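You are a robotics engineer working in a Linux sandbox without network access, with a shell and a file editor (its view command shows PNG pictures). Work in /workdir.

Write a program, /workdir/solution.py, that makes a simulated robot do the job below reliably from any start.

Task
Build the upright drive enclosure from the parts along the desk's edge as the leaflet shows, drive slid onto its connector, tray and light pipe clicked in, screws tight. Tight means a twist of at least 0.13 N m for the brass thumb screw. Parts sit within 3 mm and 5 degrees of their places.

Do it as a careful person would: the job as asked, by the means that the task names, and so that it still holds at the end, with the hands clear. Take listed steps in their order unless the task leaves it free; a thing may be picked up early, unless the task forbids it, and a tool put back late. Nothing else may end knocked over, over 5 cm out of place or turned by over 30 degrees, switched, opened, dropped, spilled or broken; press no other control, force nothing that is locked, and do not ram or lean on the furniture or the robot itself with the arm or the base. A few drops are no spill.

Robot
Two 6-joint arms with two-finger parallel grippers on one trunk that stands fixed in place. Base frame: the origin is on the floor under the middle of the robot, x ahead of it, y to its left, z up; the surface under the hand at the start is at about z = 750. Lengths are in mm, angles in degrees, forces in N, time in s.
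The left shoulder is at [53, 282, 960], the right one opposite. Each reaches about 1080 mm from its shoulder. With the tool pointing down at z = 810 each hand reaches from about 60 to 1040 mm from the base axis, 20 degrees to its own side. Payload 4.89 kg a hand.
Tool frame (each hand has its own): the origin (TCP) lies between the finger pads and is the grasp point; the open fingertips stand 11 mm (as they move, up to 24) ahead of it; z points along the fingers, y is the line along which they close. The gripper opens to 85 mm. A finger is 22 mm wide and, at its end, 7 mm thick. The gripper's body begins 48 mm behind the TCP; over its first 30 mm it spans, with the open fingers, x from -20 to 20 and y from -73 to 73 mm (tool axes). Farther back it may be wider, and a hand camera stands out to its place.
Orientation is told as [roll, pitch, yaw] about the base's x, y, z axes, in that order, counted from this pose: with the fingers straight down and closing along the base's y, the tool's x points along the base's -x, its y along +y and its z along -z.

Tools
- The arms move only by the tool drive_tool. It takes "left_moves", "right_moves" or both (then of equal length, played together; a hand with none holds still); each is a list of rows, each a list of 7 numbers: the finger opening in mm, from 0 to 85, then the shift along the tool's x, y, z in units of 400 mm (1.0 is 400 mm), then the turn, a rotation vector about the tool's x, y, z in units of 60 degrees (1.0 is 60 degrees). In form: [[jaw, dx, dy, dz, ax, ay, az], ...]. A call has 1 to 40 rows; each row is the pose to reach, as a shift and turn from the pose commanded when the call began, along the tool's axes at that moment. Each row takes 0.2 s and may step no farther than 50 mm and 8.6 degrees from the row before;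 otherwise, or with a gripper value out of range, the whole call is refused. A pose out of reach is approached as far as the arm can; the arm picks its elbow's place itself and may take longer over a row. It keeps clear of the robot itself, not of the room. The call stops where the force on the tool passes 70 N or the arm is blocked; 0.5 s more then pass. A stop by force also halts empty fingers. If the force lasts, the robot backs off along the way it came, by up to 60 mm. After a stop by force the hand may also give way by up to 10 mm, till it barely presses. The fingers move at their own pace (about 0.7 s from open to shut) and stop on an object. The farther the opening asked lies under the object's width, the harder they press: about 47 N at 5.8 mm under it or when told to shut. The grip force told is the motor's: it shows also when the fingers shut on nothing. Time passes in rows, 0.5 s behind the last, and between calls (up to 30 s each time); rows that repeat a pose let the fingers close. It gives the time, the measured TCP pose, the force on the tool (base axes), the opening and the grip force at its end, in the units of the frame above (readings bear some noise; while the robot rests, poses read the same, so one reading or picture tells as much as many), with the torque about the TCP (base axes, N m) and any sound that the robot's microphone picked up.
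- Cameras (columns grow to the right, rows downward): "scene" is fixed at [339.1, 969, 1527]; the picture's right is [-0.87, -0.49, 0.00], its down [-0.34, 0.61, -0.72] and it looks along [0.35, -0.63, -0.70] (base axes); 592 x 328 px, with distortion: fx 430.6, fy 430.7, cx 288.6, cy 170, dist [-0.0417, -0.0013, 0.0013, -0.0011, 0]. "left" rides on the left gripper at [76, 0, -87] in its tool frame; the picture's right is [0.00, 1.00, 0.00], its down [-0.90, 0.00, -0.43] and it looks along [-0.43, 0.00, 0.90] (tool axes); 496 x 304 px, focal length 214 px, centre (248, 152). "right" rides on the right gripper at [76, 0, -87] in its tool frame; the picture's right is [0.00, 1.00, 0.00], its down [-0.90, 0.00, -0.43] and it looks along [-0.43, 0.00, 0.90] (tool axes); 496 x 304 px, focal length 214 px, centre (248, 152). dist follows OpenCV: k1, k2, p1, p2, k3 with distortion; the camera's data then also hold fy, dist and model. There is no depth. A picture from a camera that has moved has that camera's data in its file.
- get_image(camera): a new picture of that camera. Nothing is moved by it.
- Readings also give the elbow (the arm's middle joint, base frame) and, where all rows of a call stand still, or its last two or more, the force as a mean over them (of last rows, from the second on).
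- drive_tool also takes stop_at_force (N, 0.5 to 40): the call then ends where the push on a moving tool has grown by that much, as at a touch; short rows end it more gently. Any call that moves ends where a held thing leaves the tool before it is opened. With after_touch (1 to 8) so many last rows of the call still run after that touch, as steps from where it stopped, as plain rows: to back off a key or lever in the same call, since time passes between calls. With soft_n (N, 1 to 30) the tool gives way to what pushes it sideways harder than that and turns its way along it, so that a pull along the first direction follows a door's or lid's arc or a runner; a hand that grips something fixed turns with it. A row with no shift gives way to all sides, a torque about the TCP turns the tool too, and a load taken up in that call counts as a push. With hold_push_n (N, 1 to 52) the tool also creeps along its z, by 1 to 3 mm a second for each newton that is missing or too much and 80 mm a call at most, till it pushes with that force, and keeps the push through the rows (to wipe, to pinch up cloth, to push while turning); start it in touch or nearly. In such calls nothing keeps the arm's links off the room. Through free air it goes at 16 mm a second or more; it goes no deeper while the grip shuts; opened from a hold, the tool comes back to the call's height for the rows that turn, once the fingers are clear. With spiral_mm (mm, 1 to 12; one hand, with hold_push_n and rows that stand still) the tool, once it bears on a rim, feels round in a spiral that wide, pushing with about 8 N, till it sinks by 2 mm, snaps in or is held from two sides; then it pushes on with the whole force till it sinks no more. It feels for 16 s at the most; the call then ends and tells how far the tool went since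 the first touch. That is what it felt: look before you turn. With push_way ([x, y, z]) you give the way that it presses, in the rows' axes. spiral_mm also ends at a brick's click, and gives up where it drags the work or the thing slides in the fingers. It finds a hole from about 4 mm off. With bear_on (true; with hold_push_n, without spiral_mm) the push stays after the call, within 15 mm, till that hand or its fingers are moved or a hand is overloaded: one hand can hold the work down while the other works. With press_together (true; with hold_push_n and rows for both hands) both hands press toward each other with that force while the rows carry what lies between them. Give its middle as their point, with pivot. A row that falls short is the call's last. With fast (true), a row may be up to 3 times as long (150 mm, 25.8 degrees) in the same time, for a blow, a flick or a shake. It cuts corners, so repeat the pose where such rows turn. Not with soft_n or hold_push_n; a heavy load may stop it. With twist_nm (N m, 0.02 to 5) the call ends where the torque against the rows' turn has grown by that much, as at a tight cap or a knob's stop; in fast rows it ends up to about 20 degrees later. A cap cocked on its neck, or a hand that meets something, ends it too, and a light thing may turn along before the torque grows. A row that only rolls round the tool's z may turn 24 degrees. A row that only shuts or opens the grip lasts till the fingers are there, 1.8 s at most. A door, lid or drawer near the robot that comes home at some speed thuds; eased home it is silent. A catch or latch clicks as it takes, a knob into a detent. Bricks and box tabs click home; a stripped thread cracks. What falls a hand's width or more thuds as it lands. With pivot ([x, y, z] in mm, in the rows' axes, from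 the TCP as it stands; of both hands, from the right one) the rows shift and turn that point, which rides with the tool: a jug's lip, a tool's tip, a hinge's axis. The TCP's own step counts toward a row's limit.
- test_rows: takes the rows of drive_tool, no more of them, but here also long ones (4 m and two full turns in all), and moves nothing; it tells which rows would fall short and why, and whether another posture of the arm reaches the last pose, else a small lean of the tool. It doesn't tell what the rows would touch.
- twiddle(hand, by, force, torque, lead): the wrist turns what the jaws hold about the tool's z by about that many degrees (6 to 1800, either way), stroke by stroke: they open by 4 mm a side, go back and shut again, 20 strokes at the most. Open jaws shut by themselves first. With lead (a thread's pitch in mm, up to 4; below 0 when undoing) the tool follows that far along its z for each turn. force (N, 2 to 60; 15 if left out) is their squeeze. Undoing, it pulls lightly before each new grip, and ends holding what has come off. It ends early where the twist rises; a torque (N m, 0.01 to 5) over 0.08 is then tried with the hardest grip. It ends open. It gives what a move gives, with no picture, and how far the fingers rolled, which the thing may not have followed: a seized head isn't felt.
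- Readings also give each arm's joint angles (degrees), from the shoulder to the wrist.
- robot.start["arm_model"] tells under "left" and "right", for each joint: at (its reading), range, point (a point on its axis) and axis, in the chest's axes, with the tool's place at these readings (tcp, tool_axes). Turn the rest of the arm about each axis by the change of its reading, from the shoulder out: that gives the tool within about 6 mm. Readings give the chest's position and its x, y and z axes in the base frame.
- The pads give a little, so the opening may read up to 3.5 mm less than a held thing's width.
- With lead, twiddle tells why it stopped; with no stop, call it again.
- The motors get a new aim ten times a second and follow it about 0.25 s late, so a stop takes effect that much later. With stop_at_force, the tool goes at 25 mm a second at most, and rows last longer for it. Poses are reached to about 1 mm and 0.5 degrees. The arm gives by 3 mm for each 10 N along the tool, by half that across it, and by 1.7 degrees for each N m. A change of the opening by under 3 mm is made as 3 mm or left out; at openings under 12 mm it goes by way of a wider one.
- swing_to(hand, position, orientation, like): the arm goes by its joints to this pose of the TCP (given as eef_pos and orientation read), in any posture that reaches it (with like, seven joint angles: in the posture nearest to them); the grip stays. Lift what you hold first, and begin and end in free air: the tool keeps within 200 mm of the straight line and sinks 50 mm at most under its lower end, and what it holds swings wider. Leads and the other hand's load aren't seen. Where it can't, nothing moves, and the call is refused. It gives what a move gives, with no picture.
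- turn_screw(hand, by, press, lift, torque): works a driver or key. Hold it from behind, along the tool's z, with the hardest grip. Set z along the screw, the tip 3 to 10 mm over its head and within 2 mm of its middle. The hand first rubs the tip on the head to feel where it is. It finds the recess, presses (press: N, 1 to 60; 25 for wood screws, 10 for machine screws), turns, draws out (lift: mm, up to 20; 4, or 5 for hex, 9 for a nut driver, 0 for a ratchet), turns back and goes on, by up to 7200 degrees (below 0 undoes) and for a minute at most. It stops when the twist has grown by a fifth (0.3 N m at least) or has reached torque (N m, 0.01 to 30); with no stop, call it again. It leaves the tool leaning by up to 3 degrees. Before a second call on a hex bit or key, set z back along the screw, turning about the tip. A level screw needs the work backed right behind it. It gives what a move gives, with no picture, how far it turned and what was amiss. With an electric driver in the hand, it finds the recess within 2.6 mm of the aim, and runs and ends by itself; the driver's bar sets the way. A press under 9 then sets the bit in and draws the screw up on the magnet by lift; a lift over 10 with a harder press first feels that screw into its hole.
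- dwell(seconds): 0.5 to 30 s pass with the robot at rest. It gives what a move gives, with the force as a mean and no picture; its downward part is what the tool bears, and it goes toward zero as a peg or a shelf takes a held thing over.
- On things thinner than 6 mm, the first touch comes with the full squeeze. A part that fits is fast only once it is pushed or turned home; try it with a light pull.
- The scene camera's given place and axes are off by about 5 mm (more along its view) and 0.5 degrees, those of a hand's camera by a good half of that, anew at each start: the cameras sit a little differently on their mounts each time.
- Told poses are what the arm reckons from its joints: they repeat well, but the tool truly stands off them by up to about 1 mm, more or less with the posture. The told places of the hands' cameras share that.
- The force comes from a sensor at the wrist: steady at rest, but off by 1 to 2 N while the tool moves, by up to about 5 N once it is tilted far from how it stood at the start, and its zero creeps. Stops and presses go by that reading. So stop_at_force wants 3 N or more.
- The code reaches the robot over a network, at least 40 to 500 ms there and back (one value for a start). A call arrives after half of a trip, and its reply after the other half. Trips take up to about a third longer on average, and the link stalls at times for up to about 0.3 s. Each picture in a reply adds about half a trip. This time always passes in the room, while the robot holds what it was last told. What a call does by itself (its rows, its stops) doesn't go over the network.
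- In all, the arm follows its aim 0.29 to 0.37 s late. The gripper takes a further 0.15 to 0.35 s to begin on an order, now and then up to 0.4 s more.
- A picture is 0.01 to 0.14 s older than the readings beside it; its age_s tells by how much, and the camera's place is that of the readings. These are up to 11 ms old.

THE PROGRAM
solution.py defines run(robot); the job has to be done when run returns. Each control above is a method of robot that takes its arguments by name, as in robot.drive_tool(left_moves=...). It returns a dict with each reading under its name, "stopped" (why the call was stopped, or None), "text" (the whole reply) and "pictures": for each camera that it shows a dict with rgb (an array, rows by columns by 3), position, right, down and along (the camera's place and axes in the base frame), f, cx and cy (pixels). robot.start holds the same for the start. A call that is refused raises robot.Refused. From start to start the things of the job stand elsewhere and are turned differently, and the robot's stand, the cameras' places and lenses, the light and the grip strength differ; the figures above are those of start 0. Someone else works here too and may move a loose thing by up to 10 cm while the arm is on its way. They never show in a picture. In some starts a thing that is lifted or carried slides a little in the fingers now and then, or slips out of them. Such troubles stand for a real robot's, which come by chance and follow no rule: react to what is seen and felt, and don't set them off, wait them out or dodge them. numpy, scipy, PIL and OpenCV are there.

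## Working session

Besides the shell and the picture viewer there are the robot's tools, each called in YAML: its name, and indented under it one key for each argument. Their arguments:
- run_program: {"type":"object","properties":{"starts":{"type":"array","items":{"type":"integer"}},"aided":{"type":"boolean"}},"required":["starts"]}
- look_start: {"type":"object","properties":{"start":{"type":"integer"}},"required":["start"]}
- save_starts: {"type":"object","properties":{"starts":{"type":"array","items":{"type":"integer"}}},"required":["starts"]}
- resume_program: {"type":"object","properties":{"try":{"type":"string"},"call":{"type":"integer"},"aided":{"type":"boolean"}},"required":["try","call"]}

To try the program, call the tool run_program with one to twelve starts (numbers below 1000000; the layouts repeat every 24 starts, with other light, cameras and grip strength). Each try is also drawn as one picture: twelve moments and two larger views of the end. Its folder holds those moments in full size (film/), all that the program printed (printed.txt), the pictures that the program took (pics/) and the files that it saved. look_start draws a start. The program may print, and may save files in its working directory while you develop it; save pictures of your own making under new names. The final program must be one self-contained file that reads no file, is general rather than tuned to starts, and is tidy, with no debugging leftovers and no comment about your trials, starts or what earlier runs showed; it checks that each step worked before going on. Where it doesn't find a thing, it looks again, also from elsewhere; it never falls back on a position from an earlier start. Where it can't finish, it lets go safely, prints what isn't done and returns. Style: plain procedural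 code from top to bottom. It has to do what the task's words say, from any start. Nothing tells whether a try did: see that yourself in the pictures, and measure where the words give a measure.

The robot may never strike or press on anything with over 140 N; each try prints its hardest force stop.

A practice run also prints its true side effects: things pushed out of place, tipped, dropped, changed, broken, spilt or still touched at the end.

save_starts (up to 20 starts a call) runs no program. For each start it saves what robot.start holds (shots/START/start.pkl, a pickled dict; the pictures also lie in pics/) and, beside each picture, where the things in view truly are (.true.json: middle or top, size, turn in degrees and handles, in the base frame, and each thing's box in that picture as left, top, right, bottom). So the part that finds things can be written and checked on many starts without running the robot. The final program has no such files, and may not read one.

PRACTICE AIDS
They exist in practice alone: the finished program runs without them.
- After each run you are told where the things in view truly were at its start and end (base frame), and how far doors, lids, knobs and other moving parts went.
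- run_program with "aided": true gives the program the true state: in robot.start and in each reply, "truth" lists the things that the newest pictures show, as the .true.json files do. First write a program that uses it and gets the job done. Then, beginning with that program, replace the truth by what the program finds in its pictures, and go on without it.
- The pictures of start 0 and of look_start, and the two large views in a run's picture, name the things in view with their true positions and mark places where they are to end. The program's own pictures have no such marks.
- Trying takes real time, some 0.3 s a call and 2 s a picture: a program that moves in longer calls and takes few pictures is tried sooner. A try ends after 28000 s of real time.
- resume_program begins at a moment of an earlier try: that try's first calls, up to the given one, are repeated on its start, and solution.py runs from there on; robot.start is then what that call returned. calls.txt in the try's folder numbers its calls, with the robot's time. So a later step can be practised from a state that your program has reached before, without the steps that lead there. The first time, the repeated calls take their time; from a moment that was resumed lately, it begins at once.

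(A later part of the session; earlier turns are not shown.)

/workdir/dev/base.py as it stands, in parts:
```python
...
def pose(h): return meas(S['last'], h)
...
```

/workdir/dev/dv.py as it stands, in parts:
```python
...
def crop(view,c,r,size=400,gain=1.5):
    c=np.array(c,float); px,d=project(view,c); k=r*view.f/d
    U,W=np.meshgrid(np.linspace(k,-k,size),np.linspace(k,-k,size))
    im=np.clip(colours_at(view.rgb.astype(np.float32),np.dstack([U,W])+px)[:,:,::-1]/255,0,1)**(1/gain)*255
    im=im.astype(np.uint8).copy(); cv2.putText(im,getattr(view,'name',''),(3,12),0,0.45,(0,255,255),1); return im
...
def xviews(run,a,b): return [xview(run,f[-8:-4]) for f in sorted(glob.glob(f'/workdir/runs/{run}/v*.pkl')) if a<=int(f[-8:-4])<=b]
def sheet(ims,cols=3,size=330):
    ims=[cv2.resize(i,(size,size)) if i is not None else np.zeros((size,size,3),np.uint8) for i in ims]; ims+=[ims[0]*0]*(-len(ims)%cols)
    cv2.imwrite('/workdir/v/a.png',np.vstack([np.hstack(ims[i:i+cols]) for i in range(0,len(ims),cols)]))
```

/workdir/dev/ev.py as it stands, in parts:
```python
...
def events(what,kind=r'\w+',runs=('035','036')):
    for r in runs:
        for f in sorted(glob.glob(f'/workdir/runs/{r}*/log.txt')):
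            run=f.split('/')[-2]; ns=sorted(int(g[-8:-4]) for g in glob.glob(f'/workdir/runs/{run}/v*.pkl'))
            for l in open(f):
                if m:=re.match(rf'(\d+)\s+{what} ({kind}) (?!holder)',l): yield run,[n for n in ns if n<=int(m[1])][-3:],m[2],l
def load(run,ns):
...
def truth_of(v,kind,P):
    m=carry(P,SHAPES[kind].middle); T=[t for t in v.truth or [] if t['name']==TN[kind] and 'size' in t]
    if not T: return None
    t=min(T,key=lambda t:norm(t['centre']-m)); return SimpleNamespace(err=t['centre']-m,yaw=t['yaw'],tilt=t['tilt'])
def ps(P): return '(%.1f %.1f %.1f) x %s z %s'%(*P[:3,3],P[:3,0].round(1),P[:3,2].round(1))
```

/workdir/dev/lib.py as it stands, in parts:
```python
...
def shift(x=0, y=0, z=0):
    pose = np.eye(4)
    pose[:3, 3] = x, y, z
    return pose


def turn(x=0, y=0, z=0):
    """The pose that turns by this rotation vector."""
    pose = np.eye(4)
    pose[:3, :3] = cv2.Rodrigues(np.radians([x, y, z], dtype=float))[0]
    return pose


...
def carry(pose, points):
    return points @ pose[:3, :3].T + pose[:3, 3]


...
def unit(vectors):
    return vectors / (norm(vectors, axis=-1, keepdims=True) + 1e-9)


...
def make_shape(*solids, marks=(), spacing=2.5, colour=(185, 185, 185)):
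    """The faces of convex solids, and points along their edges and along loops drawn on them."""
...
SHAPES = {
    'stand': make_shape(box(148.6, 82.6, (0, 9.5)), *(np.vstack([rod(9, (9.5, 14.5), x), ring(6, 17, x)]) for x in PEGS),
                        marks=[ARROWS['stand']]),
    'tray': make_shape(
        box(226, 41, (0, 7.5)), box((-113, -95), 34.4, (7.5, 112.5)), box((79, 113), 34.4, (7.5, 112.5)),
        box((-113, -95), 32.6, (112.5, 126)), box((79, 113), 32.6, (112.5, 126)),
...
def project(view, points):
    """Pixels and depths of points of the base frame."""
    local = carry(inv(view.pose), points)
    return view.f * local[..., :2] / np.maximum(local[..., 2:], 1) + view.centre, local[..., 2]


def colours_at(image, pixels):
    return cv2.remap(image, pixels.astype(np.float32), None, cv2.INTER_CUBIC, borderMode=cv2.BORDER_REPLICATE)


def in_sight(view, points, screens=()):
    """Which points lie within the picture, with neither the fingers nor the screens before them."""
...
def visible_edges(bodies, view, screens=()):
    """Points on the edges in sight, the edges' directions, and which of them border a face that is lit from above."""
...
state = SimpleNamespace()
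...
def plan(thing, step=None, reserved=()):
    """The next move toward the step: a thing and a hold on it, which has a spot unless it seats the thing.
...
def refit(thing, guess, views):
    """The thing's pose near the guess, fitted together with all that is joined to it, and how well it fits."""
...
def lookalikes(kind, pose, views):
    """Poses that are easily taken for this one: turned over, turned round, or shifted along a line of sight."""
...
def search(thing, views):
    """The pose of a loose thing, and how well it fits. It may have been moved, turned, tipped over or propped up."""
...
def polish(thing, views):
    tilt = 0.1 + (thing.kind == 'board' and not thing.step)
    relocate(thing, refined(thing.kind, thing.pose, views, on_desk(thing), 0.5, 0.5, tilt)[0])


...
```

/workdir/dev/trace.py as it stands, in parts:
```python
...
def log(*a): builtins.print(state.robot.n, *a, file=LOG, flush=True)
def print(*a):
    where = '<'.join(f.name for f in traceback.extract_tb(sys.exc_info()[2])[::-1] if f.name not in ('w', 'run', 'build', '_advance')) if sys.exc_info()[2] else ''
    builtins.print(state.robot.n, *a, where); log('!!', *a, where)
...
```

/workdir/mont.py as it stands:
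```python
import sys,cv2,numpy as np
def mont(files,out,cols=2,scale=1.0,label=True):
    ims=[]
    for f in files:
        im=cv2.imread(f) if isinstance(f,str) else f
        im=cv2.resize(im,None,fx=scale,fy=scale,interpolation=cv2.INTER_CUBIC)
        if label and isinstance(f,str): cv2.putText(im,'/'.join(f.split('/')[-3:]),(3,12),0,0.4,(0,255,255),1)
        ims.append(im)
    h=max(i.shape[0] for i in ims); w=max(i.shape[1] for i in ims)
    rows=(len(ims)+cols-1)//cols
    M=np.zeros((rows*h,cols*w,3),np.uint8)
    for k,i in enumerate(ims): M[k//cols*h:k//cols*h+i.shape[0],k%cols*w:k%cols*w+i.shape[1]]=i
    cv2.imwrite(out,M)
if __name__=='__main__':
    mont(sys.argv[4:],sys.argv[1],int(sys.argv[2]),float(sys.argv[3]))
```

```bash
cd /workdir && cat dev/dv.py dev/ev.py | cut -c1-220; dev/lg 040_start48 727 790 | cut -c1-170 | grep -v travel
```

```text
import os; os.environ['OPENBLAS_NUM_THREADS']='1'
import sys,pickle,glob,time; sys.path[:0]=['/workdir/dev','/workdir']
with open(f'/tmp/lib{os.getpid()}.py','w') as _f: _f.write(''.join(open(f).read() for f in sorted(glob.glob('/workdir/dev/src/*.py'))))
import shutil; shutil.move(_f.name,f'/workdir/dev/l{os.getpid()}'); os.replace(f'/workdir/dev/l{os.getpid()}','/workdir/dev/lib.py')
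import lib
from lib import *
from mont import mont
np.set_printoptions(precision=2,suppress=True,linewidth=220)
cv2.setNumThreads(1)
def rundir(s): return f'/workdir/runs/{"011" if s<12 else "012"}_start{s}'
TRUTH=pickle.load(open('/workdir/dev/truth.pkl','rb'))
def load_view(f,mount=None,reading=True):
    d=pickle.load(open(f,'rb')); (h,c),=d['pictures'].items(); r=d.get('last',{h+'_gripper_width':85}); reading=reading and 'last' in d
    T=shift(*c['position']); T[:3,:3]=Rotation.from_matrix(np.array([c['right'],c['down'],c['along']]).T).as_matrix()
    tool=T@inv(lib.CAMERA); w=r[h+'_gripper_width']
    if reading: tool[:3,3]=r[h+'_eef_pos']
    return SimpleNamespace(**vars(make_view(c['rgb'],tool,mount[h] if mount else lib.CAMERA,w,c['f'],np.array([c['cx'],c['cy']])-0.5)),told=T,w=w,side=h,name=f.split('/')[-1][:-4],last=r,truth=d.get('truth'))
def overlay(view,bodies,K=4,screens=(),pad=12,gain=1.3,size=None,centre=None):
    P=project(view,visible_edges(bodies,view,screens)[0])[0]
    if not len(P): return None
    lo=np.maximum(P.min(0)-pad,0).astype(int); hi=np.minimum(P.max(0)+pad,(496,304)).astype(int)
    if centre is not None:
        c=project(view,np.array(centre,float))[0]; lo=np.maximum(c-pad,0).astype(int); hi=np.minimum(c+pad,(496,304)).astype(int)
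        if (hi-lo).min()<5: return None
    if size: K=min(size[0]/(hi-lo)[0],size[1]/(hi-lo)[1])
    im=cv2.resize(np.clip(view.rgb[lo[1]:hi[1],lo[0]:hi[0],::-1]*float(gain),0,255).astype(np.uint8),None,fx=K,fy=K,interpolation=cv2.INTER_CUBIC)
    for p in P: cv2.circle(im,tuple(np.round(((p-lo+0.5)*K-0.5)*8).astype(int)),8,(255,0,255),-1,cv2.LINE_AA,3)
    im=im[::-1,::-1].copy(); cv2.putText(im,getattr(view,'name',''),(3,12),0,0.45,(0,255,255),1)
    return im
def ortho(view,P,u,v,K=8):
    U,V=np.meshgrid(np.arange(u[0],u[1],1/K),np.arange(v[1],v[0],-1/K))
    px,_=project(view,carry(P,np.dstack([U,V,0*U])))
    return colours_at(view.rgb.astype(np.float32),px)
def gridded(im,u,v,K=8,gain=1.5,grid=10):
    im=np.clip(im[:,:,::-1]*float(gain),0,255).astype(np.uint8).copy()
    for a in range(int(np.ceil(u[0]/grid))*grid,int(u[1]),grid):
        cv2.putText(im,str(a),(int((a-u[0])*K)-8,10),0,0.35,(0,255,255),1)
        for b in range(int(np.ceil(v[0]/grid))*grid,int(v[1]),grid):
            cv2.drawMarker(im,(int((a-u[0])*K),int((v[1]-b)*K)),(0,255,255),0,4)
            cv2.putText(im,str(b),(0,int((v[1]-b)*K)+4),0,0.35,(0,255,255),1)
    return im
def mounts(s):
    f=f'/workdir/v/mount{s}.pkl'
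    if not os.path.exists(f):
        pickle.dump({h:calibrate([load_view(g) for g in sorted(glob.glob(rundir(s)+f'/{h}?.pkl'))]) for h in SIDES},open(f,'wb'))
    return pickle.load(open(f,'rb'))
def survey_views(s):
    m=mounts(s); return [load_view(g,m) for h in SIDES for g in sorted(glob.glob(rundir(s)+f'/{h}?.pkl'))]
def run_views(run,pat='*'):
    d=glob.glob(f'/workdir/runs/{run}*')[0]; m=mounts(int(d.split('start')[1]))
    return [load_view(g,m) for p in pat.split() for g in sorted(glob.glob(f'{d}/{p}.pkl'))]
NAMES={'enclosure stand':'stand','upright tray':'tray','damper pad':'pad','bridge board':'board','archive drive':'drive','locking wedge':'wedge','drive rail':'rail','upright sleeve':'sleeve','brass thumb screw':'screw','
def guesses(t):
    k=NAMES[t['name']]; sh=SHAPES[k]; C=shift(*t['centre'][:2],np.mean([t['centre'][2],np.mean(t['foot_top_z'])])); y=t['yaw']; B=shift(*-sh.middle)
    if k in('board','drive'): return [C@turn(z=y-90)@B]
    if t['tilt']<30: return [C@turn(z=y)@B]
    if k in('tray','rail'): return [C@turn(z=y)@turn(x=sg*t['tilt'])@B for sg in(1,-1)]
    return [C@turn(z=a)@turn(y=t['tilt'])@B for a in range(0,360,20)]
def fit_truth(t,V,screens=()):
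    k=NAMES[t['name']]; sh=SHAPES[k]; R=[]
    for g in guesses(t):
        mo,m=fit([(sh,g)],V,shift(*carry(g,sh.middle)),(1,1,1,2,2,6 if k=='pipe' else 1),screens); R.append((m,0,mo@g,g))
    return max(R,key=lambda r:r[0])
def poses(s): return pickle.load(open('/workdir/dev/poses.pkl','rb'))[s]
def pose_of(s,k,i=0): return [P for n,P in poses(s) if n==k][i]
def refit(k,P,V,sp=(1,1,1,.3,.3,1),screens=()):
    mo,m=fit([(SHAPES[k],P)],V,shift(*carry(P,SHAPES[k].middle)),sp,screens); return mo@P,m
def profile(V,P,a,b,u,v,ru,rv,K=20):
    """cross-section: mean edge strength of the line a-b (part frame) shifted by u,v over views"""
    U,W=np.meshgrid(np.arange(*ru,1/K),np.arange(rv[1],rv[0],-1/K)); acc=0
    for view in V:
        im=0
        for t in np.linspace(0,1,25):
            pts=np.array(a)+(np.subtract(b,a))*t+U[...,None]*u+W[...,None]*v
            im=im+colours_at(16*np.sqrt(view.rgb.astype(np.float32)+10),project(view,carry(P,pts))[0])/25
        im=cv2.GaussianBlur(im,(0,0),2)
        g=np.sqrt((np.gradient(im,axis=0)**2+np.gradient(im,axis=1)**2).sum(2))*K
        acc=acc+g/(g+25)
    return np.repeat((acc/acc.max()*255)[...,None],3,2)
def crop(view,c,r,size=400,gain=1.5):
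    c=np.array(c,float); px,d=project(view,c); k=r*view.f/d
    U,W=np.meshgrid(np.linspace(k,-k,size),np.linspace(k,-k,size))
    im=np.clip(colours_at(view.rgb.astype(np.float32),np.dstack([U,W])+px)[:,:,::-1]/255,0,1)**(1/gain)*255
    im=im.astype(np.uint8).copy(); cv2.putText(im,getattr(view,'name',''),(3,12),0,0.45,(0,255,255),1); return im
def xview(run,n):
    f=sorted(glob.glob(f'/workdir/runs/{run}/v{n}*.pkl'))[0]; v=SimpleNamespace(**pickle.load(open(f,'rb'))); v.hand=hand_bodies(v.tool,v.w)[:1]
    v.things=[SimpleNamespace(**t) for t in v.things]; return v
def thing(v,k,i=0): return [t for t in v.things if t.kind==k][i]
def xviews(run,a,b): return [xview(run,f[-8:-4]) for f in sorted(glob.glob(f'/workdir/runs/{run}/v*.pkl')) if a<=int(f[-8:-4])<=b]
def sheet(ims,cols=3,size=330):
    ims=[cv2.resize(i,(size,size)) if i is not None else np.zeros((size,size,3),np.uint8) for i in ims]; ims+=[ims[0]*0]*(-len(ims)%cols)
    cv2.imwrite('/workdir/v/a.png',np.vstack([np.hstack(ims[i:i+cols]) for i in range(0,len(ims),cols)]))
"""recorded events for offline regression"""
from dv import *
import re
TN={v:k for k,v in NAMES.items()}
def events(what,kind=r'\w+',runs=('035','036')):
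    for r in runs:
        for f in sorted(glob.glob(f'/workdir/runs/{r}*/log.txt')):
            run=f.split('/')[-2]; ns=sorted(int(g[-8:-4]) for g in glob.glob(f'/workdir/runs/{run}/v*.pkl'))
            for l in open(f):
                if m:=re.match(rf'(\d+)\s+{what} ({kind}) (?!holder)',l): yield run,[n for n in ns if n<=int(m[1])][-3:],m[2],l
def load(run,ns):
    V=[xview(run,'%04d'%n) for n in ns]; v=V[-1]
    state.things=v.things; state.mirages={k:[] for k in SHAPES}; state.lens=dict(f=v.f,centre=v.centre); used=[]
    for t in state.things:
        t.doubted=getattr(t,'doubted',False)
        if t.step: t.step=None; t.was=True
    for st in STEPS:
        c=[t for t in state.things if t.kind==st.kind and getattr(t,'was',0) and not t.step]
        if c: min(c,key=lambda t:0 if not st.base else norm((t.pose-part(st.base).pose@st.seat)[:3,3])).step=st
    return V
def truth_of(v,kind,P):
    m=carry(P,SHAPES[kind].middle); T=[t for t in v.truth or [] if t['name']==TN[kind] and 'size' in t]
    if not T: return None
    t=min(T,key=lambda t:norm(t['centre']-m)); return SimpleNamespace(err=t['centre']-m,yaw=t['yaw'],tilt=t['tilt'])
def ps(P): return '(%.1f %.1f %.1f) x %s z %s'%(*P[:3,3],P[:3,0].round(1),P[:3,2].round(1))
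727 . fit_in>tighten>let_go r 6 [710.8 109.3 960.7] [0.4 -0.4 21.3] F [-0.9 -0.1 0.2] w 41.1
727 MOVE screw : screw (721.9 -169.7 758.4 yaw 174.1 up [-90. -0.]) right z [-0.8 0. -0.6] at [18.3 0. 14.9] -> (868.0 -204.0 761.0 yaw 0.0 up [0. 0.])
734 track screw 0.43 moved [0.3 0.3 0.6 0.1 0. 0. ] (721.3 -169.9 758.2 yaw -11.5 up [-90. 0.]) TRUE-mid [-0.8 -1.1 1.8] yaw 81 tilt 90
736 confirm screw True [ 0.1 -0.5 0.3 0. 0. 0. ] 0.51 [ 0.2 -1.5 0.4 -0. -0. -4.1] 0.66 [-0.2 -0.6 0.5 0. 0. -0.2] 0.46
737 . pick_up>grasp>settle r 3 [689.3 -167.2 802.3] [0.2 -34.9 -5.7] F [-0.2 -0.7 1.4] w 31.6
738 . pick_up>grasp>feel r 8 [706.2 -168.9 776.4] [0.2 -34.9 -6.2] F [-0.5 -1.0 2.0] w 31.6
739 . pick_up>grasp>set_jaws r 4 [706.1 -168.9 776.4] [0.2 -34.9 -6.7] F [-0.3 -0.7 1.6] w 19.0
740 . <genexpr>>pick_up r 7 [706.2 -169.1 811.6] [0.2 -34.9 -6.7] F [0.0 -0.7 1.0] w 19.0
742 inhand screw [ 0.2 -1.5 0.4 -0. -0. -4.1] 0.66 [-0.2 -0.6 0.5 0. 0. -0.2] 0.46 moved [ 0. 0. 0. -0. -0. -0.] TRUE-mid [2.1 3.8 0.4] yaw -44 tilt 5
743 . put_down>line_up>settle r 2 [859.3 -219.6 794.3] [0.0 55.0 -119.5] F [-0.3 1.4 1.0] w 19.0
744 . <genexpr>>put_down>touch_down r 13 [859.5 -219.6 775.8] [0.0 55.0 -119.5] F [-0.6 2.0 3.0] w 19.0 stop 13: force
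745 . put_down>let_go>set_jaws r 4 [859.4 -219.6 775.8] [0.0 55.0 -119.5] F [-0.5 1.7 1.8] w 31.3
746 . <genexpr>>put_down>let_go r 6 [841.1 -252.2 801.7] [0.0 55.0 -119.5] F [-0.8 1.7 1.5] w 31.3
746 MOVE screw : screw (868.0 -204.0 761.0 yaw -120.0 up [-0. 0.]) right z [ 0. 0. -1.] at [-0. 0. 26.4] 
752 track sleeve 0.68 moved [-9.1 -4.3 -0.5 -0.2 -0.1 -1.9] (725.1 5.8 768.3 yaw -81.9 up [-0. 0.1]) TRUE-mid [0. 0.2 0.7] yaw -82 tilt 0
756 track sleeve 0.79 moved [ 0.4 0.2 0.3 -0. -0. -0. ] (725.4 5.5 768.6 yaw -81.9 up [0. 0.1]) TRUE-mid [-0.3 0.5 0.4] yaw -82 tilt 0
760 track screw 0.43 moved [ 27.7 4.1 -2.7 -106.5 24.3 116.5] (857.8 -230.0 758.3 yaw 23.9 up [-84.6 -0.9]) TRUE-mid [7.8 6.8 1.6] yaw -55 tilt 90
765 track screw 0.43 moved [ 0. 0.3 -0.5 -0.1 -0. 0. ] (857.2 -230.1 758.2 yaw 24.0 up [-84.6 -0.9]) TRUE-mid [8.4 6.8 1.7] yaw -55 tilt 90
765 MOVE screw : screw (857.2 -230.1 758.2 yaw 24.0 up [-84.6 -0.9]) right z [-1. 0. -0.] at [18.2 -0. 0.5] -> (896.2 -104.4 759.8 yaw 120.0 up [-90. 0.])
769 track screw 0.42 moved [-0.3 -0.3 -0.1 -0.4 -0. 0. ] (857.2 -230.4 758.5 yaw 24.4 up [-84.6 -0.9]) TRUE-mid [8.4 7.1 1.5] yaw -55 tilt 90
771 confirm screw True [ 0.3 0.1 0.1 -0. 0. 0. ] 0.46 [ 0.7 0.1 -0. -0. -0. 2. ] 0.51 [ 0.1 0. 0. -0. 0. 0.2] 0.41
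772 . pick_up>grasp>settle r 3 [853.3 -231.2 806.6] [5.5 -1.0 -56.3] F [-1.0 0.3 0.7] w 35.4
773 . pick_up>grasp>settle r 1 [853.9 -232.1 806.8] [5.5 -1.0 -56.3] F [-0.8 0.1 0.9] w 35.4
774 . pick_up>grasp>feel r 8 [855.9 -231.1 776.8] [5.5 -1.0 -55.8] F [-1.1 0.3 0.8] w 35.4
775 . pick_up>grasp>set_jaws r 4 [855.8 -231.1 777.1] [5.5 -1.0 -55.8] F [-1.5 -0.2 1.8] w 21.8
776 . <genexpr>>pick_up r 8 [856.1 -230.8 811.1] [5.5 -1.0 -55.8] F [-0.9 -0.1 -0.1] w 21.8
778 inhand screw [ 0.7 0.1 -0. -0. -0. 2. ] 0.51 [ 0.1 0. 0. -0. 0. 0.2] 0.41 moved [ 0. -0. 0. 0. 0. -0.] TRUE-mid [-2.1 4.2 -1.1] yaw -18 tilt 54
779 . put_down>line_up>settle r 2 [888.0 -108.8 794.0] [0.1 -30.4 29.9] F [-1.0 0.5 1.0] w 21.8
780 . <genexpr>>put_down>touch_down r 11 [888.0 -108.7 776.2] [0.0 -30.5 30.0] F [-1.8 0.5 6.4] w 21.8
781 . put_down>let_go>set_jaws r 4 [888.0 -108.7 776.2] [0.1 -30.4 29.9] F [-0.7 0.8 1.4] w 34.0
782 . <genexpr>>put_down>let_go r 6 [868.0 -120.4 811.5] [0.1 -30.4 29.9] F [-0.4 0.6 1.2] w 34.0
782 MOVE screw : screw (896.2 -104.4 759.8 yaw -150.0 up [60. 30.]) right z [-0.8 0. -0.6] at [18.3 0. 14.9] -> (868.0 -204.0 761.0 yaw 0.0 up [0. 0.])
787 track screw 0.26 moved [ 0. 0. 0. -0. 0. 0.] (896.2 -104.4 759.8 yaw -150.0 up [60. 30.]) TRUE-mid [-1. 5. -1.8] yaw -19 tilt 54
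787 !! Setback: the screw is not where it was. track<track<inspect<pick_up<advance<advance<<genexpr>
```

```bash
cd /workdir && cat > /tmp/a.py <<'E'
from ev import *
ims=[]
for v in xviews('040_start48',730,736)+xviews('040_start48',757,771)+xviews('040_start48',783,787):
    T=[t for t in v.truth if t['name']=='brass thumb screw' and t['centre'][2]<800]
    if not T: continue
    t=T[0]; print(v.name,t['centre'],t['yaw'],t['tilt'],t['size'],t.get('foot_top_z'),round(norm(v.pose[:3,3]-t['centre'])))
    ims.append(crop(v,t['centre'],28,330))
sheet(ims,4,300)
E
dev/py /tmp/a.py
```

```text
0731 [720.0, -171.0, 760.0] 81.0 90 [20.0, 20.0, 23.0] [747.0, 772.0] 171
0734 [720.0, -171.0, 760.0] 81.0 90 [20.0, 20.0, 23.0] [747.0, 772.0] 172
0736 [720.0, -171.0, 760.0] 81.0 90 [20.0, 20.0, 23.0] [747.0, 772.0] 172
0758 [866.0, -223.0, 760.0] -55.0 90 [20.0, 20.0, 23.0] [747.0, 772.0] 166
0760 [866.0, -223.0, 760.0] -55.0 90 [20.0, 20.0, 23.0] [747.0, 772.0] 172
0762 [866.0, -223.0, 760.0] -55.0 90 [20.0, 20.0, 23.0] [747.0, 772.0] 176
0765 [866.0, -223.0, 760.0] -55.0 90 [20.0, 20.0, 23.0] [747.0, 772.0] 172
0767 [866.0, -223.0, 760.0] -55.0 90 [20.0, 20.0, 23.0] [747.0, 772.0] 177
0769 [866.0, -223.0, 760.0] -55.0 90 [20.0, 20.0, 23.0] [747.0, 772.0] 175
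0771 [866.0, -223.0, 760.0] -55.0 90 [20.0, 20.0, 23.0] [747.0, 772.0] 167
0785 [895.0, -99.0, 758.0] -19.0 54 [20.0, 20.0, 23.0] [740.0, 776.0] 175
0787 [895.0, -99.0, 758.0] -19.0 54 [20.0, 20.0, 23.0] [740.0, 776.0] 177
```

View /workdir/v/a.png

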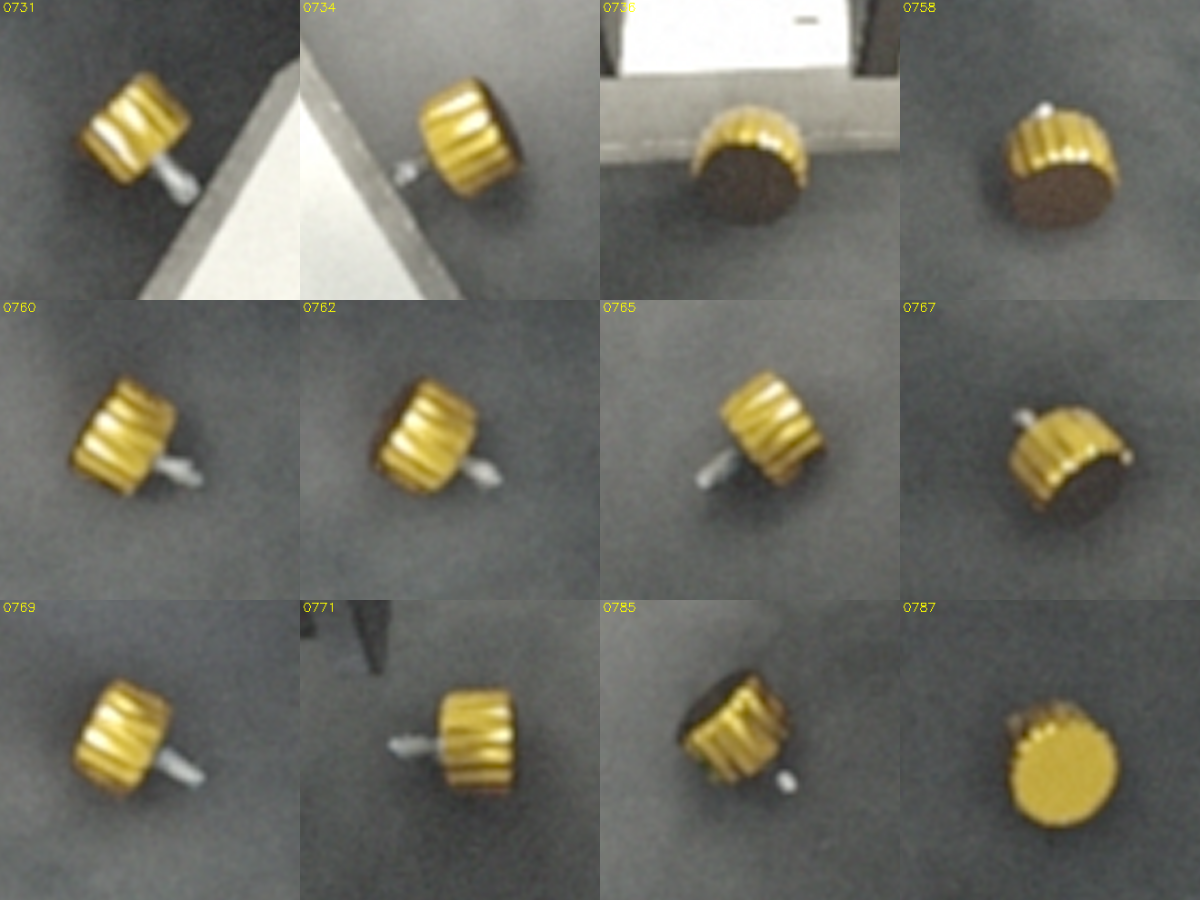

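```bash
cd /workdir; dev/lg 040_start35 850 1003 'MOVE|track|!!|STOCK|confirm|left the' | cut -c1-230 | head -30; echo; dev/lg 040_start36 296 445 'MOVE|track|!!|confirm|left the' | cut -c1-230 | head -30
cat > /tmp/a.py <<'E'
from ev import *
ims=[]
for run,a,b,name,cond in ('040_start35',903,1003,'light pipe',lambda t:1),('040_start36',345,445,'damper pad',lambda t:t['centre'][2]<765):
  n=0
  for v in xviews(run,a,b):
    T=[t for t in v.truth if t['name']==name and cond(t)]
    if not T or n>=4: continue
    t=T[0]
    if norm(v.pose[:3,3]-t['centre'])>330: continue
    print(v.name,t['centre'],t['yaw'],t['tilt'],t['size'],round(norm(v.pose[:3,3]-t['centre']))); n+=1
    ims.append(crop(v,t['centre'],70,330))
sheet(ims,4,300)
E
dev/py /tmp/a.py
```

```text
857 track sleeve 0.73 moved [ 0.5 -0.2 -0.6 0.1 -0. -0.1] (724.5 96.5 768.4 yaw -88.4 up [-0. 0.2]) TRUE-mid [-0.2 0.5 0.6] yaw -88 tilt 0
861 track pipe 0.61 moved [ 0. 0.2 0.3 -0.3 0. -0. ] (796.8 259.6 756.6 yaw -51.4 up [-90. -0.]) TRUE-mid [-0.1 0.3 -0.6] yaw -111 tilt 90
863 confirm pipe True [-0.1 0. -0. 0. -0. 0. ] 0.73 [-0.2 0. -0.2 0. -0. 0.5] 0.72 [-0.1 0. 0. 0. -0. 0.2] 0.65
868 . <genexpr>>fit_in>travel l 37 [816.7 205.3 858.6] [-20.3 13.2 36.8] F [-0.9 2.6 2.6] w 0.0 stop 11: the held thing left the tool
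868 !! Setback: something has slipped from the left hand. drive<travel<fit_in<advance<advance<<genexpr>
905 STOCK 669 leaflet [827. 684. 750.] parts holder [ 752. -169. 750.] drive holder [734. 326. 750.] rail holder [802. 90. 750.] pipe [816. 193. 757.]
912 track pipe 0.52 moved [ 19.6 27.1 -78.6 11.1 72.7 -133.7] (775.6 118.4 756.7 yaw 107.7 up [-90. 0.]) TRUE-mid [-0. -0.4 0.3] yaw -168 tilt 90
916 track pipe 0.54 moved [ 0.2 -0.3 -0.2 -0.1 -0. -0. ] (775.9 118.2 756.5 yaw 105.3 up [-90. 0.]) TRUE-mid [-0.3 -0.3 0.5] yaw -168 tilt 90
916 !! Setback: the pipe offers no hold. plan_drag<next_move<advance<advance<<genexpr>
950 STOCK 669 leaflet [827. 684. 750.] parts holder [ 752. -169. 750.] drive holder [734. 326. 750.] rail holder [802. 90. 750.] pipe [776. 118. 756.]
957 track pipe 0.52 moved [ 0.2 -0.3 -0.2 0. -0. 0. ] (776.2 118.1 756.3 yaw 106.9 up [-90. 0.]) TRUE-mid [-0.6 -0.2 0.7] yaw -168 tilt 90
957 !! Setback: the pipe offers no hold. plan_drag<next_move<advance<advance<<genexpr>
991 STOCK 669 leaflet [827. 684. 750.] parts holder [ 752. -169. 750.] drive holder [734. 326. 750.] rail holder [802. 90. 750.] pipe [933. 473. 896.]
998 track pipe 0.31 moved [ 0. 0. 0. 0. -0. -0.] (933.2 473.1 896.5 yaw -174.1 up [-90. -0.]) TRUE-mid [-155.2 -356.9 -139.5] yaw -168 tilt 90
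998 MOVE pipe : pipe (933.2 473.1 896.5 yaw -174.1 up [-90. -0.]) left z [-0.9 0. 0.4] at [21.5 0. 0.2] -> (864.0 -42.0 756.5 yaw -90.0 up [-90. 0.])
1002 track pipe 0.39 moved [134.5 100.1 69. 31.7 85.9 31.7] (991.6 579.7 762.0 yaw 145.3 up [-0. 0.]) TRUE-mid [-215.6 -463.7 -7. ] yaw -168 tilt 90
1002 !! Setback: there is no room to look at the pipe. viewpoints<inspect<pick_up<advance<advance<<genexpr>
1003 !! Not fitted: pipe. 

298 track pad 0.78 moved [-21.6 30.6 -0.1 0. 0. 89.7] (767.6 -254.9 749.9 yaw -166.5 up [ 0. -0.]) TRUE-mid [ 0.4 -0.1 0.1] yaw 104 tilt 0
302 track pad 0.83 moved [-0.2 0.2 0.3 0. 0. 90.1] (767.9 -255.0 750.1 yaw -76.4 up [-0. 0.]) TRUE-mid [ 0.1 -0. -0.1] yaw 104 tilt 0
304 confirm pad True [-0.2 -0. -0.2 -0. -0. 0. ] 0.81 [-0.2 -0. -0.3 -0. 0. 0.1] 0.81 [-0. -0. -0.1 -0. -0. 0. ] 0.81
311 . <genexpr>>fit_in>travel r 33 [801.8 -163.7 954.5] [-0.2 -15.7 8.2] F [0.2 0.0 -0.6] w 0.0 heard: thud stop 15: the held thing left the tool
311 !! Setback: something has slipped from the right hand. drive<travel<fit_in<advance<advance<<genexpr>
353 track pad 0.56 moved [ -5.1 -7.4 11.9 -101.5 41.1 101.7] (805.2 -155.3 761.9 yaw -128.4 up [-90. -0.]) TRUE-mid [-0.2 0.2 0.1] yaw 145 tilt 90
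358 track pad 0.65 moved [-0.1 -0.3 -0.3 0.2 -0. 0. ] (804.8 -155.4 762.0 yaw 48.2 up [-90. 0.]) TRUE-mid [ 0.2 0.3 -0. ] yaw 145 tilt 90
358 !! Setback: the pad offers no hold. plan_drag<next_move<advance<advance<<genexpr>
396 track pad 0.60 moved [ 0.1 0.1 0.1 -0.3 0. 0. ] (804.9 -155.4 761.9 yaw 69.3 up [-90. 0.]) TRUE-mid [-0. 0.3 0.1] yaw 145 tilt 90
396 !! Setback: the pad offers no hold. plan_drag<next_move<advance<advance<<genexpr>
433 track pad 0.38 moved [ 0. 0. 0. -0. 0. -0.] (975.8 -177.6 742.8 yaw 1.6 up [0. 0.]) TRUE-mid [-166.8 19.6 14.2] yaw 145 tilt 90
433 MOVE pad : pad (975.8 -177.6 742.8 yaw 1.6 up [0. 0.]) right z [-0.3 0. -1. ] at [-0.7 0. 32.2] 
439 track tray 0.59 moved [ 0.6 0.1 0.1 0.1 -0. 0. ] (815.2 -31.6 760.2 yaw -89.1 up [0. 0.1]) TRUE-mid [-0.1 -0.4 -0.2] yaw -89 tilt 0
443 track pad 0.37 moved [ 0. 0. 0. -0. 0. -0.] (975.8 -177.6 742.8 yaw 1.6 up [0. 0.]) TRUE-mid [-166.8 19.6 14.2] yaw 145 tilt 90
443 !! Setback: the pad is not where it was. track<track<inspect<pick_up<advance<advance<<genexpr>
445 !! Not fitted: pad board drive wedge rail sleeve screw screw pipe. 
0910 [776.0, 116.0, 757.0] -168.0 90 [13.0, 13.0, 26.0] 189
0912 [776.0, 116.0, 757.0] -168.0 90 [13.0, 13.0, 26.0] 210
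0914 [776.0, 116.0, 757.0] -168.0 90 [13.0, 13.0, 26.0] 252
0916 [776.0, 116.0, 757.0] -168.0 90 [13.0, 13.0, 26.0] 252
0350 [809.0, -158.0, 762.0] 145.0 90 [24.0, 24.0, 10.0] 160
0353 [809.0, -158.0, 762.0] 145.0 90 [24.0, 24.0, 10.0] 168
0355 [809.0, -158.0, 762.0] 145.0 90 [24.0, 24.0, 10.0] 170
0358 [809.0, -158.0, 762.0] 145.0 90 [24.0, 24.0, 10.0] 172
```

View /workdir/v/a.png

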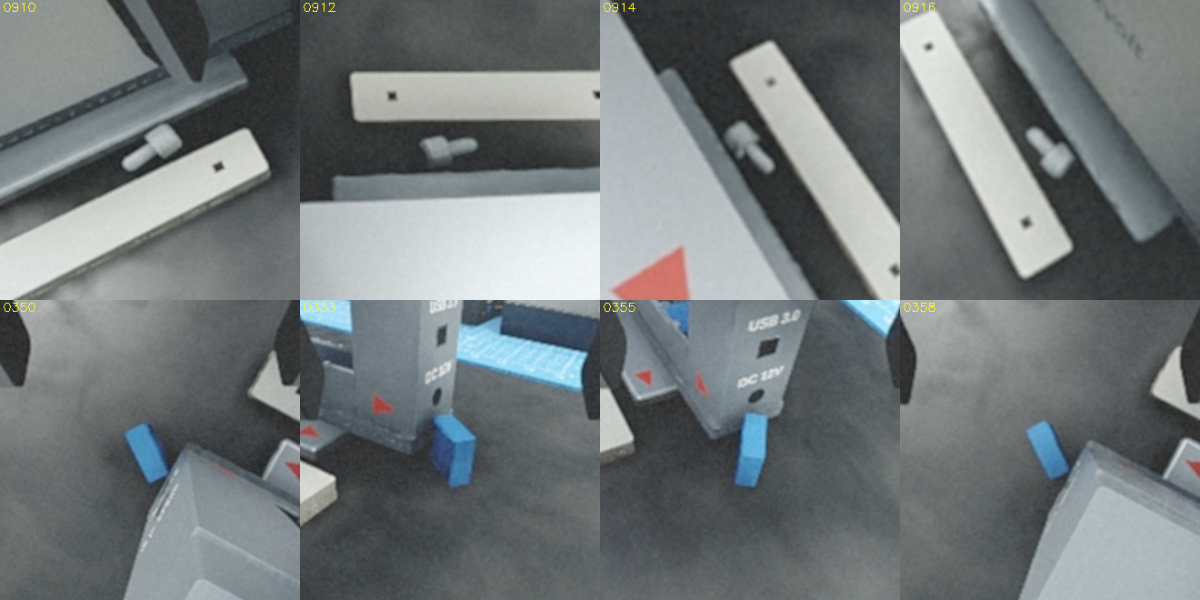

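```bash
cd /workdir
cat dev/t_rest.py; ls runs/040_start35/mark_9* runs/040_start36/mark_3* runs/040_start48/mark_7*
cat > /tmp/a.py <<'E'
from ev import *
V=load('040_start48',[762,765]); t=[t for t in state.things if t.kind=='screw' and not t.step][0]
for g in [t.pose]+lookalikes('screw',t.pose,V):
    P,m=lib.refit(t,g,V); e=sum(len(visible_edges([(SHAPES['screw'],P)],v)[0]) for v in V)/len(SHAPES['screw'].points)
    print(ps(P),'%.2f %.2f'%(m,e),truth_of(V[-1],'screw',P).err.round(1))
E
dev/py /tmp/a.py
```

```text
"""can the planner get a fallen part home? t_rest.py RUN kind..."""
from t_plan import *
rng=np.random.default_rng(1)
for run in sys.argv[1].split(','):
  for k in sys.argv[2:]:
    n=sorted(int(f.split('_')[-2]) for f in glob.glob(f'runs/{run}/mark_*_{k}.pkl'))[0]; out=[]; t0=time.time()
    for rest,_ in rests_of(k):
      out.append('| %s'%turn_of(rest).round().astype(int).tolist())
      for trial in range(3):
        mark(run,n); state.spare=6; t=loose(k)[0]; step=STEPS[state.finished]; a=t.pose[:2,3]; b=seat_of(step)[:2,3]
        for _ in range(300):
            t.pose=resting(k,rest,*(a+rng.uniform(0,.7)*(b-a)+rng.normal(0,50,2)),rng.uniform(0,360))
            if gap([body(t)],on_desk(t))>1 and state.front+25<middle_of(t)[0]<980: break
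        moves=[]; where=middle_of(t)[:2].round().astype(int).tolist()
        try:
            for _ in range(8):
                u,h=plan(t,step) or plan_drag(t); moves.append(u.kind[0] if u is not t else '.' if h.width else 'D')
                if h.spot is None: break
                u.pose=h.spot
            else: moves.append('LOOP')
        except Setback: moves.append(f'FAIL{where}')
        out.append(''.join(moves))
    print(run[4:],k,*out,'%.0fs'%(time.time()-t0),flush=True)
runs/040_start35/mark_916_pipe.pkl
runs/040_start35/mark_957_pipe.pkl
runs/040_start35/mark_998_pipe.pkl
runs/040_start36/mark_33_stand.pkl
runs/040_start36/mark_358_pad.pkl
runs/040_start36/mark_396_pad.pkl
runs/040_start48/mark_727_screw.pkl
runs/040_start48/mark_746_screw.pkl
runs/040_start48/mark_765_screw.pkl
runs/040_start48/mark_782_screw.pkl
(857.3 -230.1 758.2) x [ 0.1  0.  -1. ] z [0.8 0.5 0.1] 0.40 0.50 [8.3 6.8 1.8]
(867.3 -223.6 759.4) x [ 0.1  0.  -1. ] z [-0.8 -0.5 -0.1] 0.36 0.48 [-0.9  0.8  0.6]
(860.0 -232.3 758.3) x [ 0.1  0.1 -1. ] z [0.4 0.9 0.1] 0.08 0.49 [5.8 8.8 1.7]
(863.1 -232.8 758.3) x [ 0.   0.1 -1. ] z [-0.1  1.   0.1] 0.10 0.49 [2.9 9.3 1.6]
(866.0 -231.6 758.2) x [-0.   0.1 -1. ] z [-0.5  0.8  0.1] 0.15 0.49 [0.3 8.2 1.7]
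(868.0 -229.5 758.2) x [-0.1  0.1 -1. ] z [-0.9  0.4  0.1] 0.11 0.43 [-1.5  6.3  1.7]
(868.7 -226.3 758.2) x [-0.1  0.  -1. ] z [-1.  -0.1  0.1] 0.12 0.47 [-2.2  3.4  1.7]
(866.0 -224.1 758.3) x [-0.1 -0.  -1. ] z [-0.8 -0.6  0.1] 0.41 0.48 [0.4 1.4 1.6]
(867.0 -223.0 758.2) x [-0.1 -0.1 -1. ] z [-0.7 -0.7  0.1] 0.28 0.43 [-0.7  0.4  1.8]
(862.4 -220.8 758.2) x [-0.  -0.1 -1. ] z [ 0.1 -1.   0.1] 0.10 0.49 [ 3.5 -1.7  1.7]
(859.5 -221.7 758.3) x [ 0.  -0.1 -1. ] z [ 0.5 -0.8  0.1] 0.12 0.50 [ 6.2 -0.9  1.6]
(857.3 -224.2 758.3) x [ 0.1 -0.1 -1. ] z [ 0.9 -0.4  0.1] 0.13 0.50 [8.2 1.4 1.7]
(856.6 -227.0 758.2) x [ 0.1 -0.  -1. ] z [1.  0.1 0.1] 0.09 0.44 [8.9 4.  1.7]
```

```bash
cd /workdir && cat > dev/t_screw.py <<'E'
from ev import *
def stem(kind,pose,views):
    out=[]
    for v in views:
        spots=carry(pose,np.array([(0,0,-6.),(0,0,-8),(0,0,-10)]))
        side=unit(np.cross(pose[:3,2],v.pose[:3,3]-spots[0]))
        head=make_shape(SHAPES[kind].solids[0])
        ok=in_sight(v,spots,[(head,pose)])
        on,a,b=colours_at(v.rgb,project(v,np.array([spots,spots+6*side,spots-6*side]))[0]).mean(axis=2)+15
        out.append(np.log(on/np.sqrt(a*b))[ok].max().round(2) if ok.any() else None)
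    return out
if __name__=='__main__':
 for run,ns,k,l in events('track','screw',runs=('035','036','039','040')):
    if ' tilt 0' in l or 'TRUE' not in l: continue
    V=load(run,ns[-2:]); xyz=np.array(re.search(r'\(([-\d. ]+) yaw',l)[1].split(),float)
    t=min((t for t in state.things if t.kind==k),key=lambda t:norm(t.pose[:3,3]-xyz))
    if t.step or norm(truth_of(V[-1],k,t.pose).err)>60: continue
    P,m=search(t,V); t.pose=P; polish(t,V); P=t.pose; tr=truth_of(V[-1],k,P); F=P@shift(z=6)@turn(x=180)@shift(z=-6)
    print(run,ns[-1],'%.2f'%m,'dir %.0f'%((np.degrees(np.arctan2(P[1,2],P[0,2]))-tr.yaw+45)%90-45),'tilt %.0f/%d'%(np.degrees(np.arccos(P[2,2])),tr.tilt),'err',tr.err.round(1),*stem(k,P,V),'|',*stem(k,F,V),flush=True)
E
dev/py dev/t_screw.py; grep -h "inhand screw" runs/03[569]*/log.txt runs/040*/log.txt | grep -v "tilt 0" | sed 's/.*TRUE/TRUE/' 
```

```text
035_start0 616 0.44 dir 2 tilt 90/90 err [-0.7 -0.   0.7] 0.79 0.43 | -0.06 0.03
035_start0 645 0.36 dir 5 tilt 90/90 err [-0.1 -0.   0. ] 1.35 0.54 | -0.02 0.02
035_start0 690 0.48 dir 3 tilt 90/90 err [-0.2 -0.4  0.9] 1.27 0.84 | 0.12 None
035_start0 710 0.39 dir -1 tilt 90/90 err [0.1 0.6 0.8] 0.93 0.82 | 0.02 0.02
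035_start0 782 0.68 dir -22 tilt 0/1 err [-0.6 -0.1  0.6] 1.07 None | 0.21 0.01
036_start19 583 0.53 dir 45 tilt 180/180 err [ 0.1 -1.  -0.5] 0.53 1.4 | None None
036_start19 595 0.47 dir 28 tilt 180/180 err [ 0.4  0.4 -0.6] 0.96 0.13 | None None
039_start24 595 0.18 dir 43 tilt 90/90 err [8.7 2.8 0.7] -0.1 0.03 | None 0.08
039_start24 600 0.44 dir 0 tilt 90/90 err [-0.4  0.3  0.9] 0.57 0.93 | 0.09 -0.05
040_start28 560 0.82 dir 23 tilt 0/1 err [0.5 0.3 0.8] None None | 0.02 0.32
040_start28 564 0.76 dir 40 tilt 0/1 err [0.4 0.1 0.7] None None | 0.68 -0.01
040_start28 573 0.58 dir -11 tilt 0/1 err [0.3 0.1 1.2] None None | 0.59 -0.04
040_start35 786 0.35 dir -2 tilt 90/90 err [-0.1 -0.   0.8] 0.8 1.12 | 0.0 0.01
040_start35 790 0.42 dir -2 tilt 90/90 err [-0.3  0.1  0.8] 0.53 0.52 | -0.05 -0.02
040_start35 794 0.44 dir -2 tilt 90/90 err [-0.3  0.1  0.6] 0.38 1.1 | -0.02 0.03
040_start48 596 0.42 dir 3 tilt 90/90 err [-1.4 -1.3  1.6] -0.14 None | 0.0 -0.01
040_start48 734 0.35 dir 3 tilt 90/90 err [-0.8 -1.1  1.8] 1.57 0.04 | 0.04 -0.01
040_start48 760 0.41 dir -2 tilt 85/90 err [7.8 6.8 1.6] -0.03 0.08 | None 0.79
040_start48 765 0.40 dir -2 tilt 85/90 err [8.4 6.8 1.7] -0.01 0.03 | 0.89 0.82
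040_start48 769 0.39 dir -1 tilt 85/90 err [8.4 7.1 1.5] 0.02 -0.03 | 0.89 0.99
040_start48 787 0.23 dir 36 tilt 90/54 err [-4.5  3.9 -4.9] 0.05 0.75 | -0.01 -0.03
040_start48 867 0.23 dir 6 tilt 0/54 err [-2.3  8.7 -3.6] None None | 0.05 0.03
040_start48 874 0.23 dir 33 tilt 0/54 err [ 1.2 -3.8 -3.2] None None | 0.55 -0.01
040_start48 912 0.19 dir 1 tilt 0/54 err [-1.2  6.1 -3.5] None None | 0.0 0.75
040_start48 916 0.18 dir 40 tilt 90/54 err [ 2.5  6.9 -1.8] -0.04 0.0 | 0.11 -0.01
TRUE-mid [-5.   9.4  0.7] yaw -150 tilt 91
TRUE-mid [ 0.2 -1.   1. ] yaw 151 tilt 90
TRUE-mid [-0.1  0.4 -0.2] yaw -135 tilt 2
TRUE-mid [-0.2  0.2  0.6] yaw 5 tilt 1
TRUE-mid [0.2 0.9 0.1] yaw 79 tilt 1
TRUE-mid [-0.1  0.7 -0.6] yaw 115 tilt 1
TRUE-mid [-0.1  0.  -0.1] yaw -50 tilt 1
TRUE-mid [-0.3  0.6  0.3] yaw -50 tilt 1
TRUE-mid [-0.2 -0.  -0.1] yaw -161 tilt 1
TRUE-mid [-0.4  0.  -0.6] yaw -123 tilt 1
TRUE-mid [ 0.3  0.3 -0.5] yaw 160 tilt 1
TRUE-mid [-0.2 -0.1  0.9] yaw -138 tilt 1
TRUE-mid [-0.5  0.  -0.1] yaw 179 tilt 1
TRUE-mid [-0.4 -0.7 -1.6] yaw -45 tilt 1
TRUE-mid [ 0.8 -0.1  0.2] yaw -38 tilt 1
TRUE-mid [ 0.2 -0.2 -0.2] yaw -163 tilt 1
TRUE-mid [-0.1 -0.2 -0.7] yaw -22 tilt 1
TRUE-mid [ 0.3 -0.8 -0.5] yaw 94 tilt 1
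TRUE-mid [ 0.  -0.5 -0.2] yaw -41 tilt 1
TRUE-mid [ 0.8 -0.5 -0.5] yaw -72 tilt 1
TRUE-mid [ 0.1 -0.3 -0.5] yaw -71 tilt 1
TRUE-mid [0.8 0.3 0.9] yaw -172 tilt 2
TRUE-mid [-0.1 -1.3 -0.2] yaw -20 tilt 1
TRUE-mid [-0.7 -0.4 10.7] yaw 46 tilt 179
TRUE-mid [ 0.1  0.6 11.3] yaw 15 tilt 179
TRUE-mid [ 0.4  0.1 10.8] yaw 15 tilt 180
TRUE-mid [-0.2 -0.3 11.2] yaw 15 tilt 180
TRUE-mid [-0.2  0.9 -1.3] yaw 110 tilt 1
TRUE-mid [ 0.  -1.1 -1.8] yaw -52 tilt 1
TRUE-mid [ 0.2 -0.3 -0.4] yaw 173 tilt 1
TRUE-mid [ 0.2 -0.1 -0.6] yaw 173 tilt 1
TRUE-mid [ 0.4  0.2 -0.5] yaw -128 tilt 1
TRUE-mid [-0.5  0.4  0.2] yaw -84 tilt 1
TRUE-mid [-0.  -0.1 -0.8] yaw 146 tilt 1
TRUE-mid [-0.5  0.4  0.5] yaw -135 tilt 1
TRUE-mid [ 0. -0. -0.] yaw -30 tilt 1
TRUE-mid [-0.8  0.2  0.5] yaw -32 tilt 2
TRUE-mid [ 0.7 -0.2 -0.4] yaw 175 tilt 1
TRUE-mid [-0.2  0.1  0.3] yaw 27 tilt 2
TRUE-mid [ 0.2  0.7 -0.7] yaw -44 tilt 2
TRUE-mid [-0.3  0.8  0.1] yaw -20 tilt 2
TRUE-mid [-0.5  0.1 -0.3] yaw -23 tilt 1
TRUE-mid [-0.4  0.  -0.5] yaw 20 tilt 1
TRUE-mid [0.5 0.2 0.4] yaw 144 tilt 1
TRUE-mid [0.3 0.7 0.4] yaw -22 tilt 2
TRUE-mid [ 0.  -0.   0.1] yaw -20 tilt 1
TRUE-mid [ 0.1 -0.6  0.8] yaw 93 tilt 2
TRUE-mid [ 0.4 -0.3 -0.3] yaw -130 tilt 1
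TRUE-mid [-0.4  0.8 -1.1] yaw 113 tilt 2
TRUE-mid [2.1 3.8 0.4] yaw -44 tilt 5
TRUE-mid [-2.1  4.2 -1.1] yaw -18 tilt 54
```

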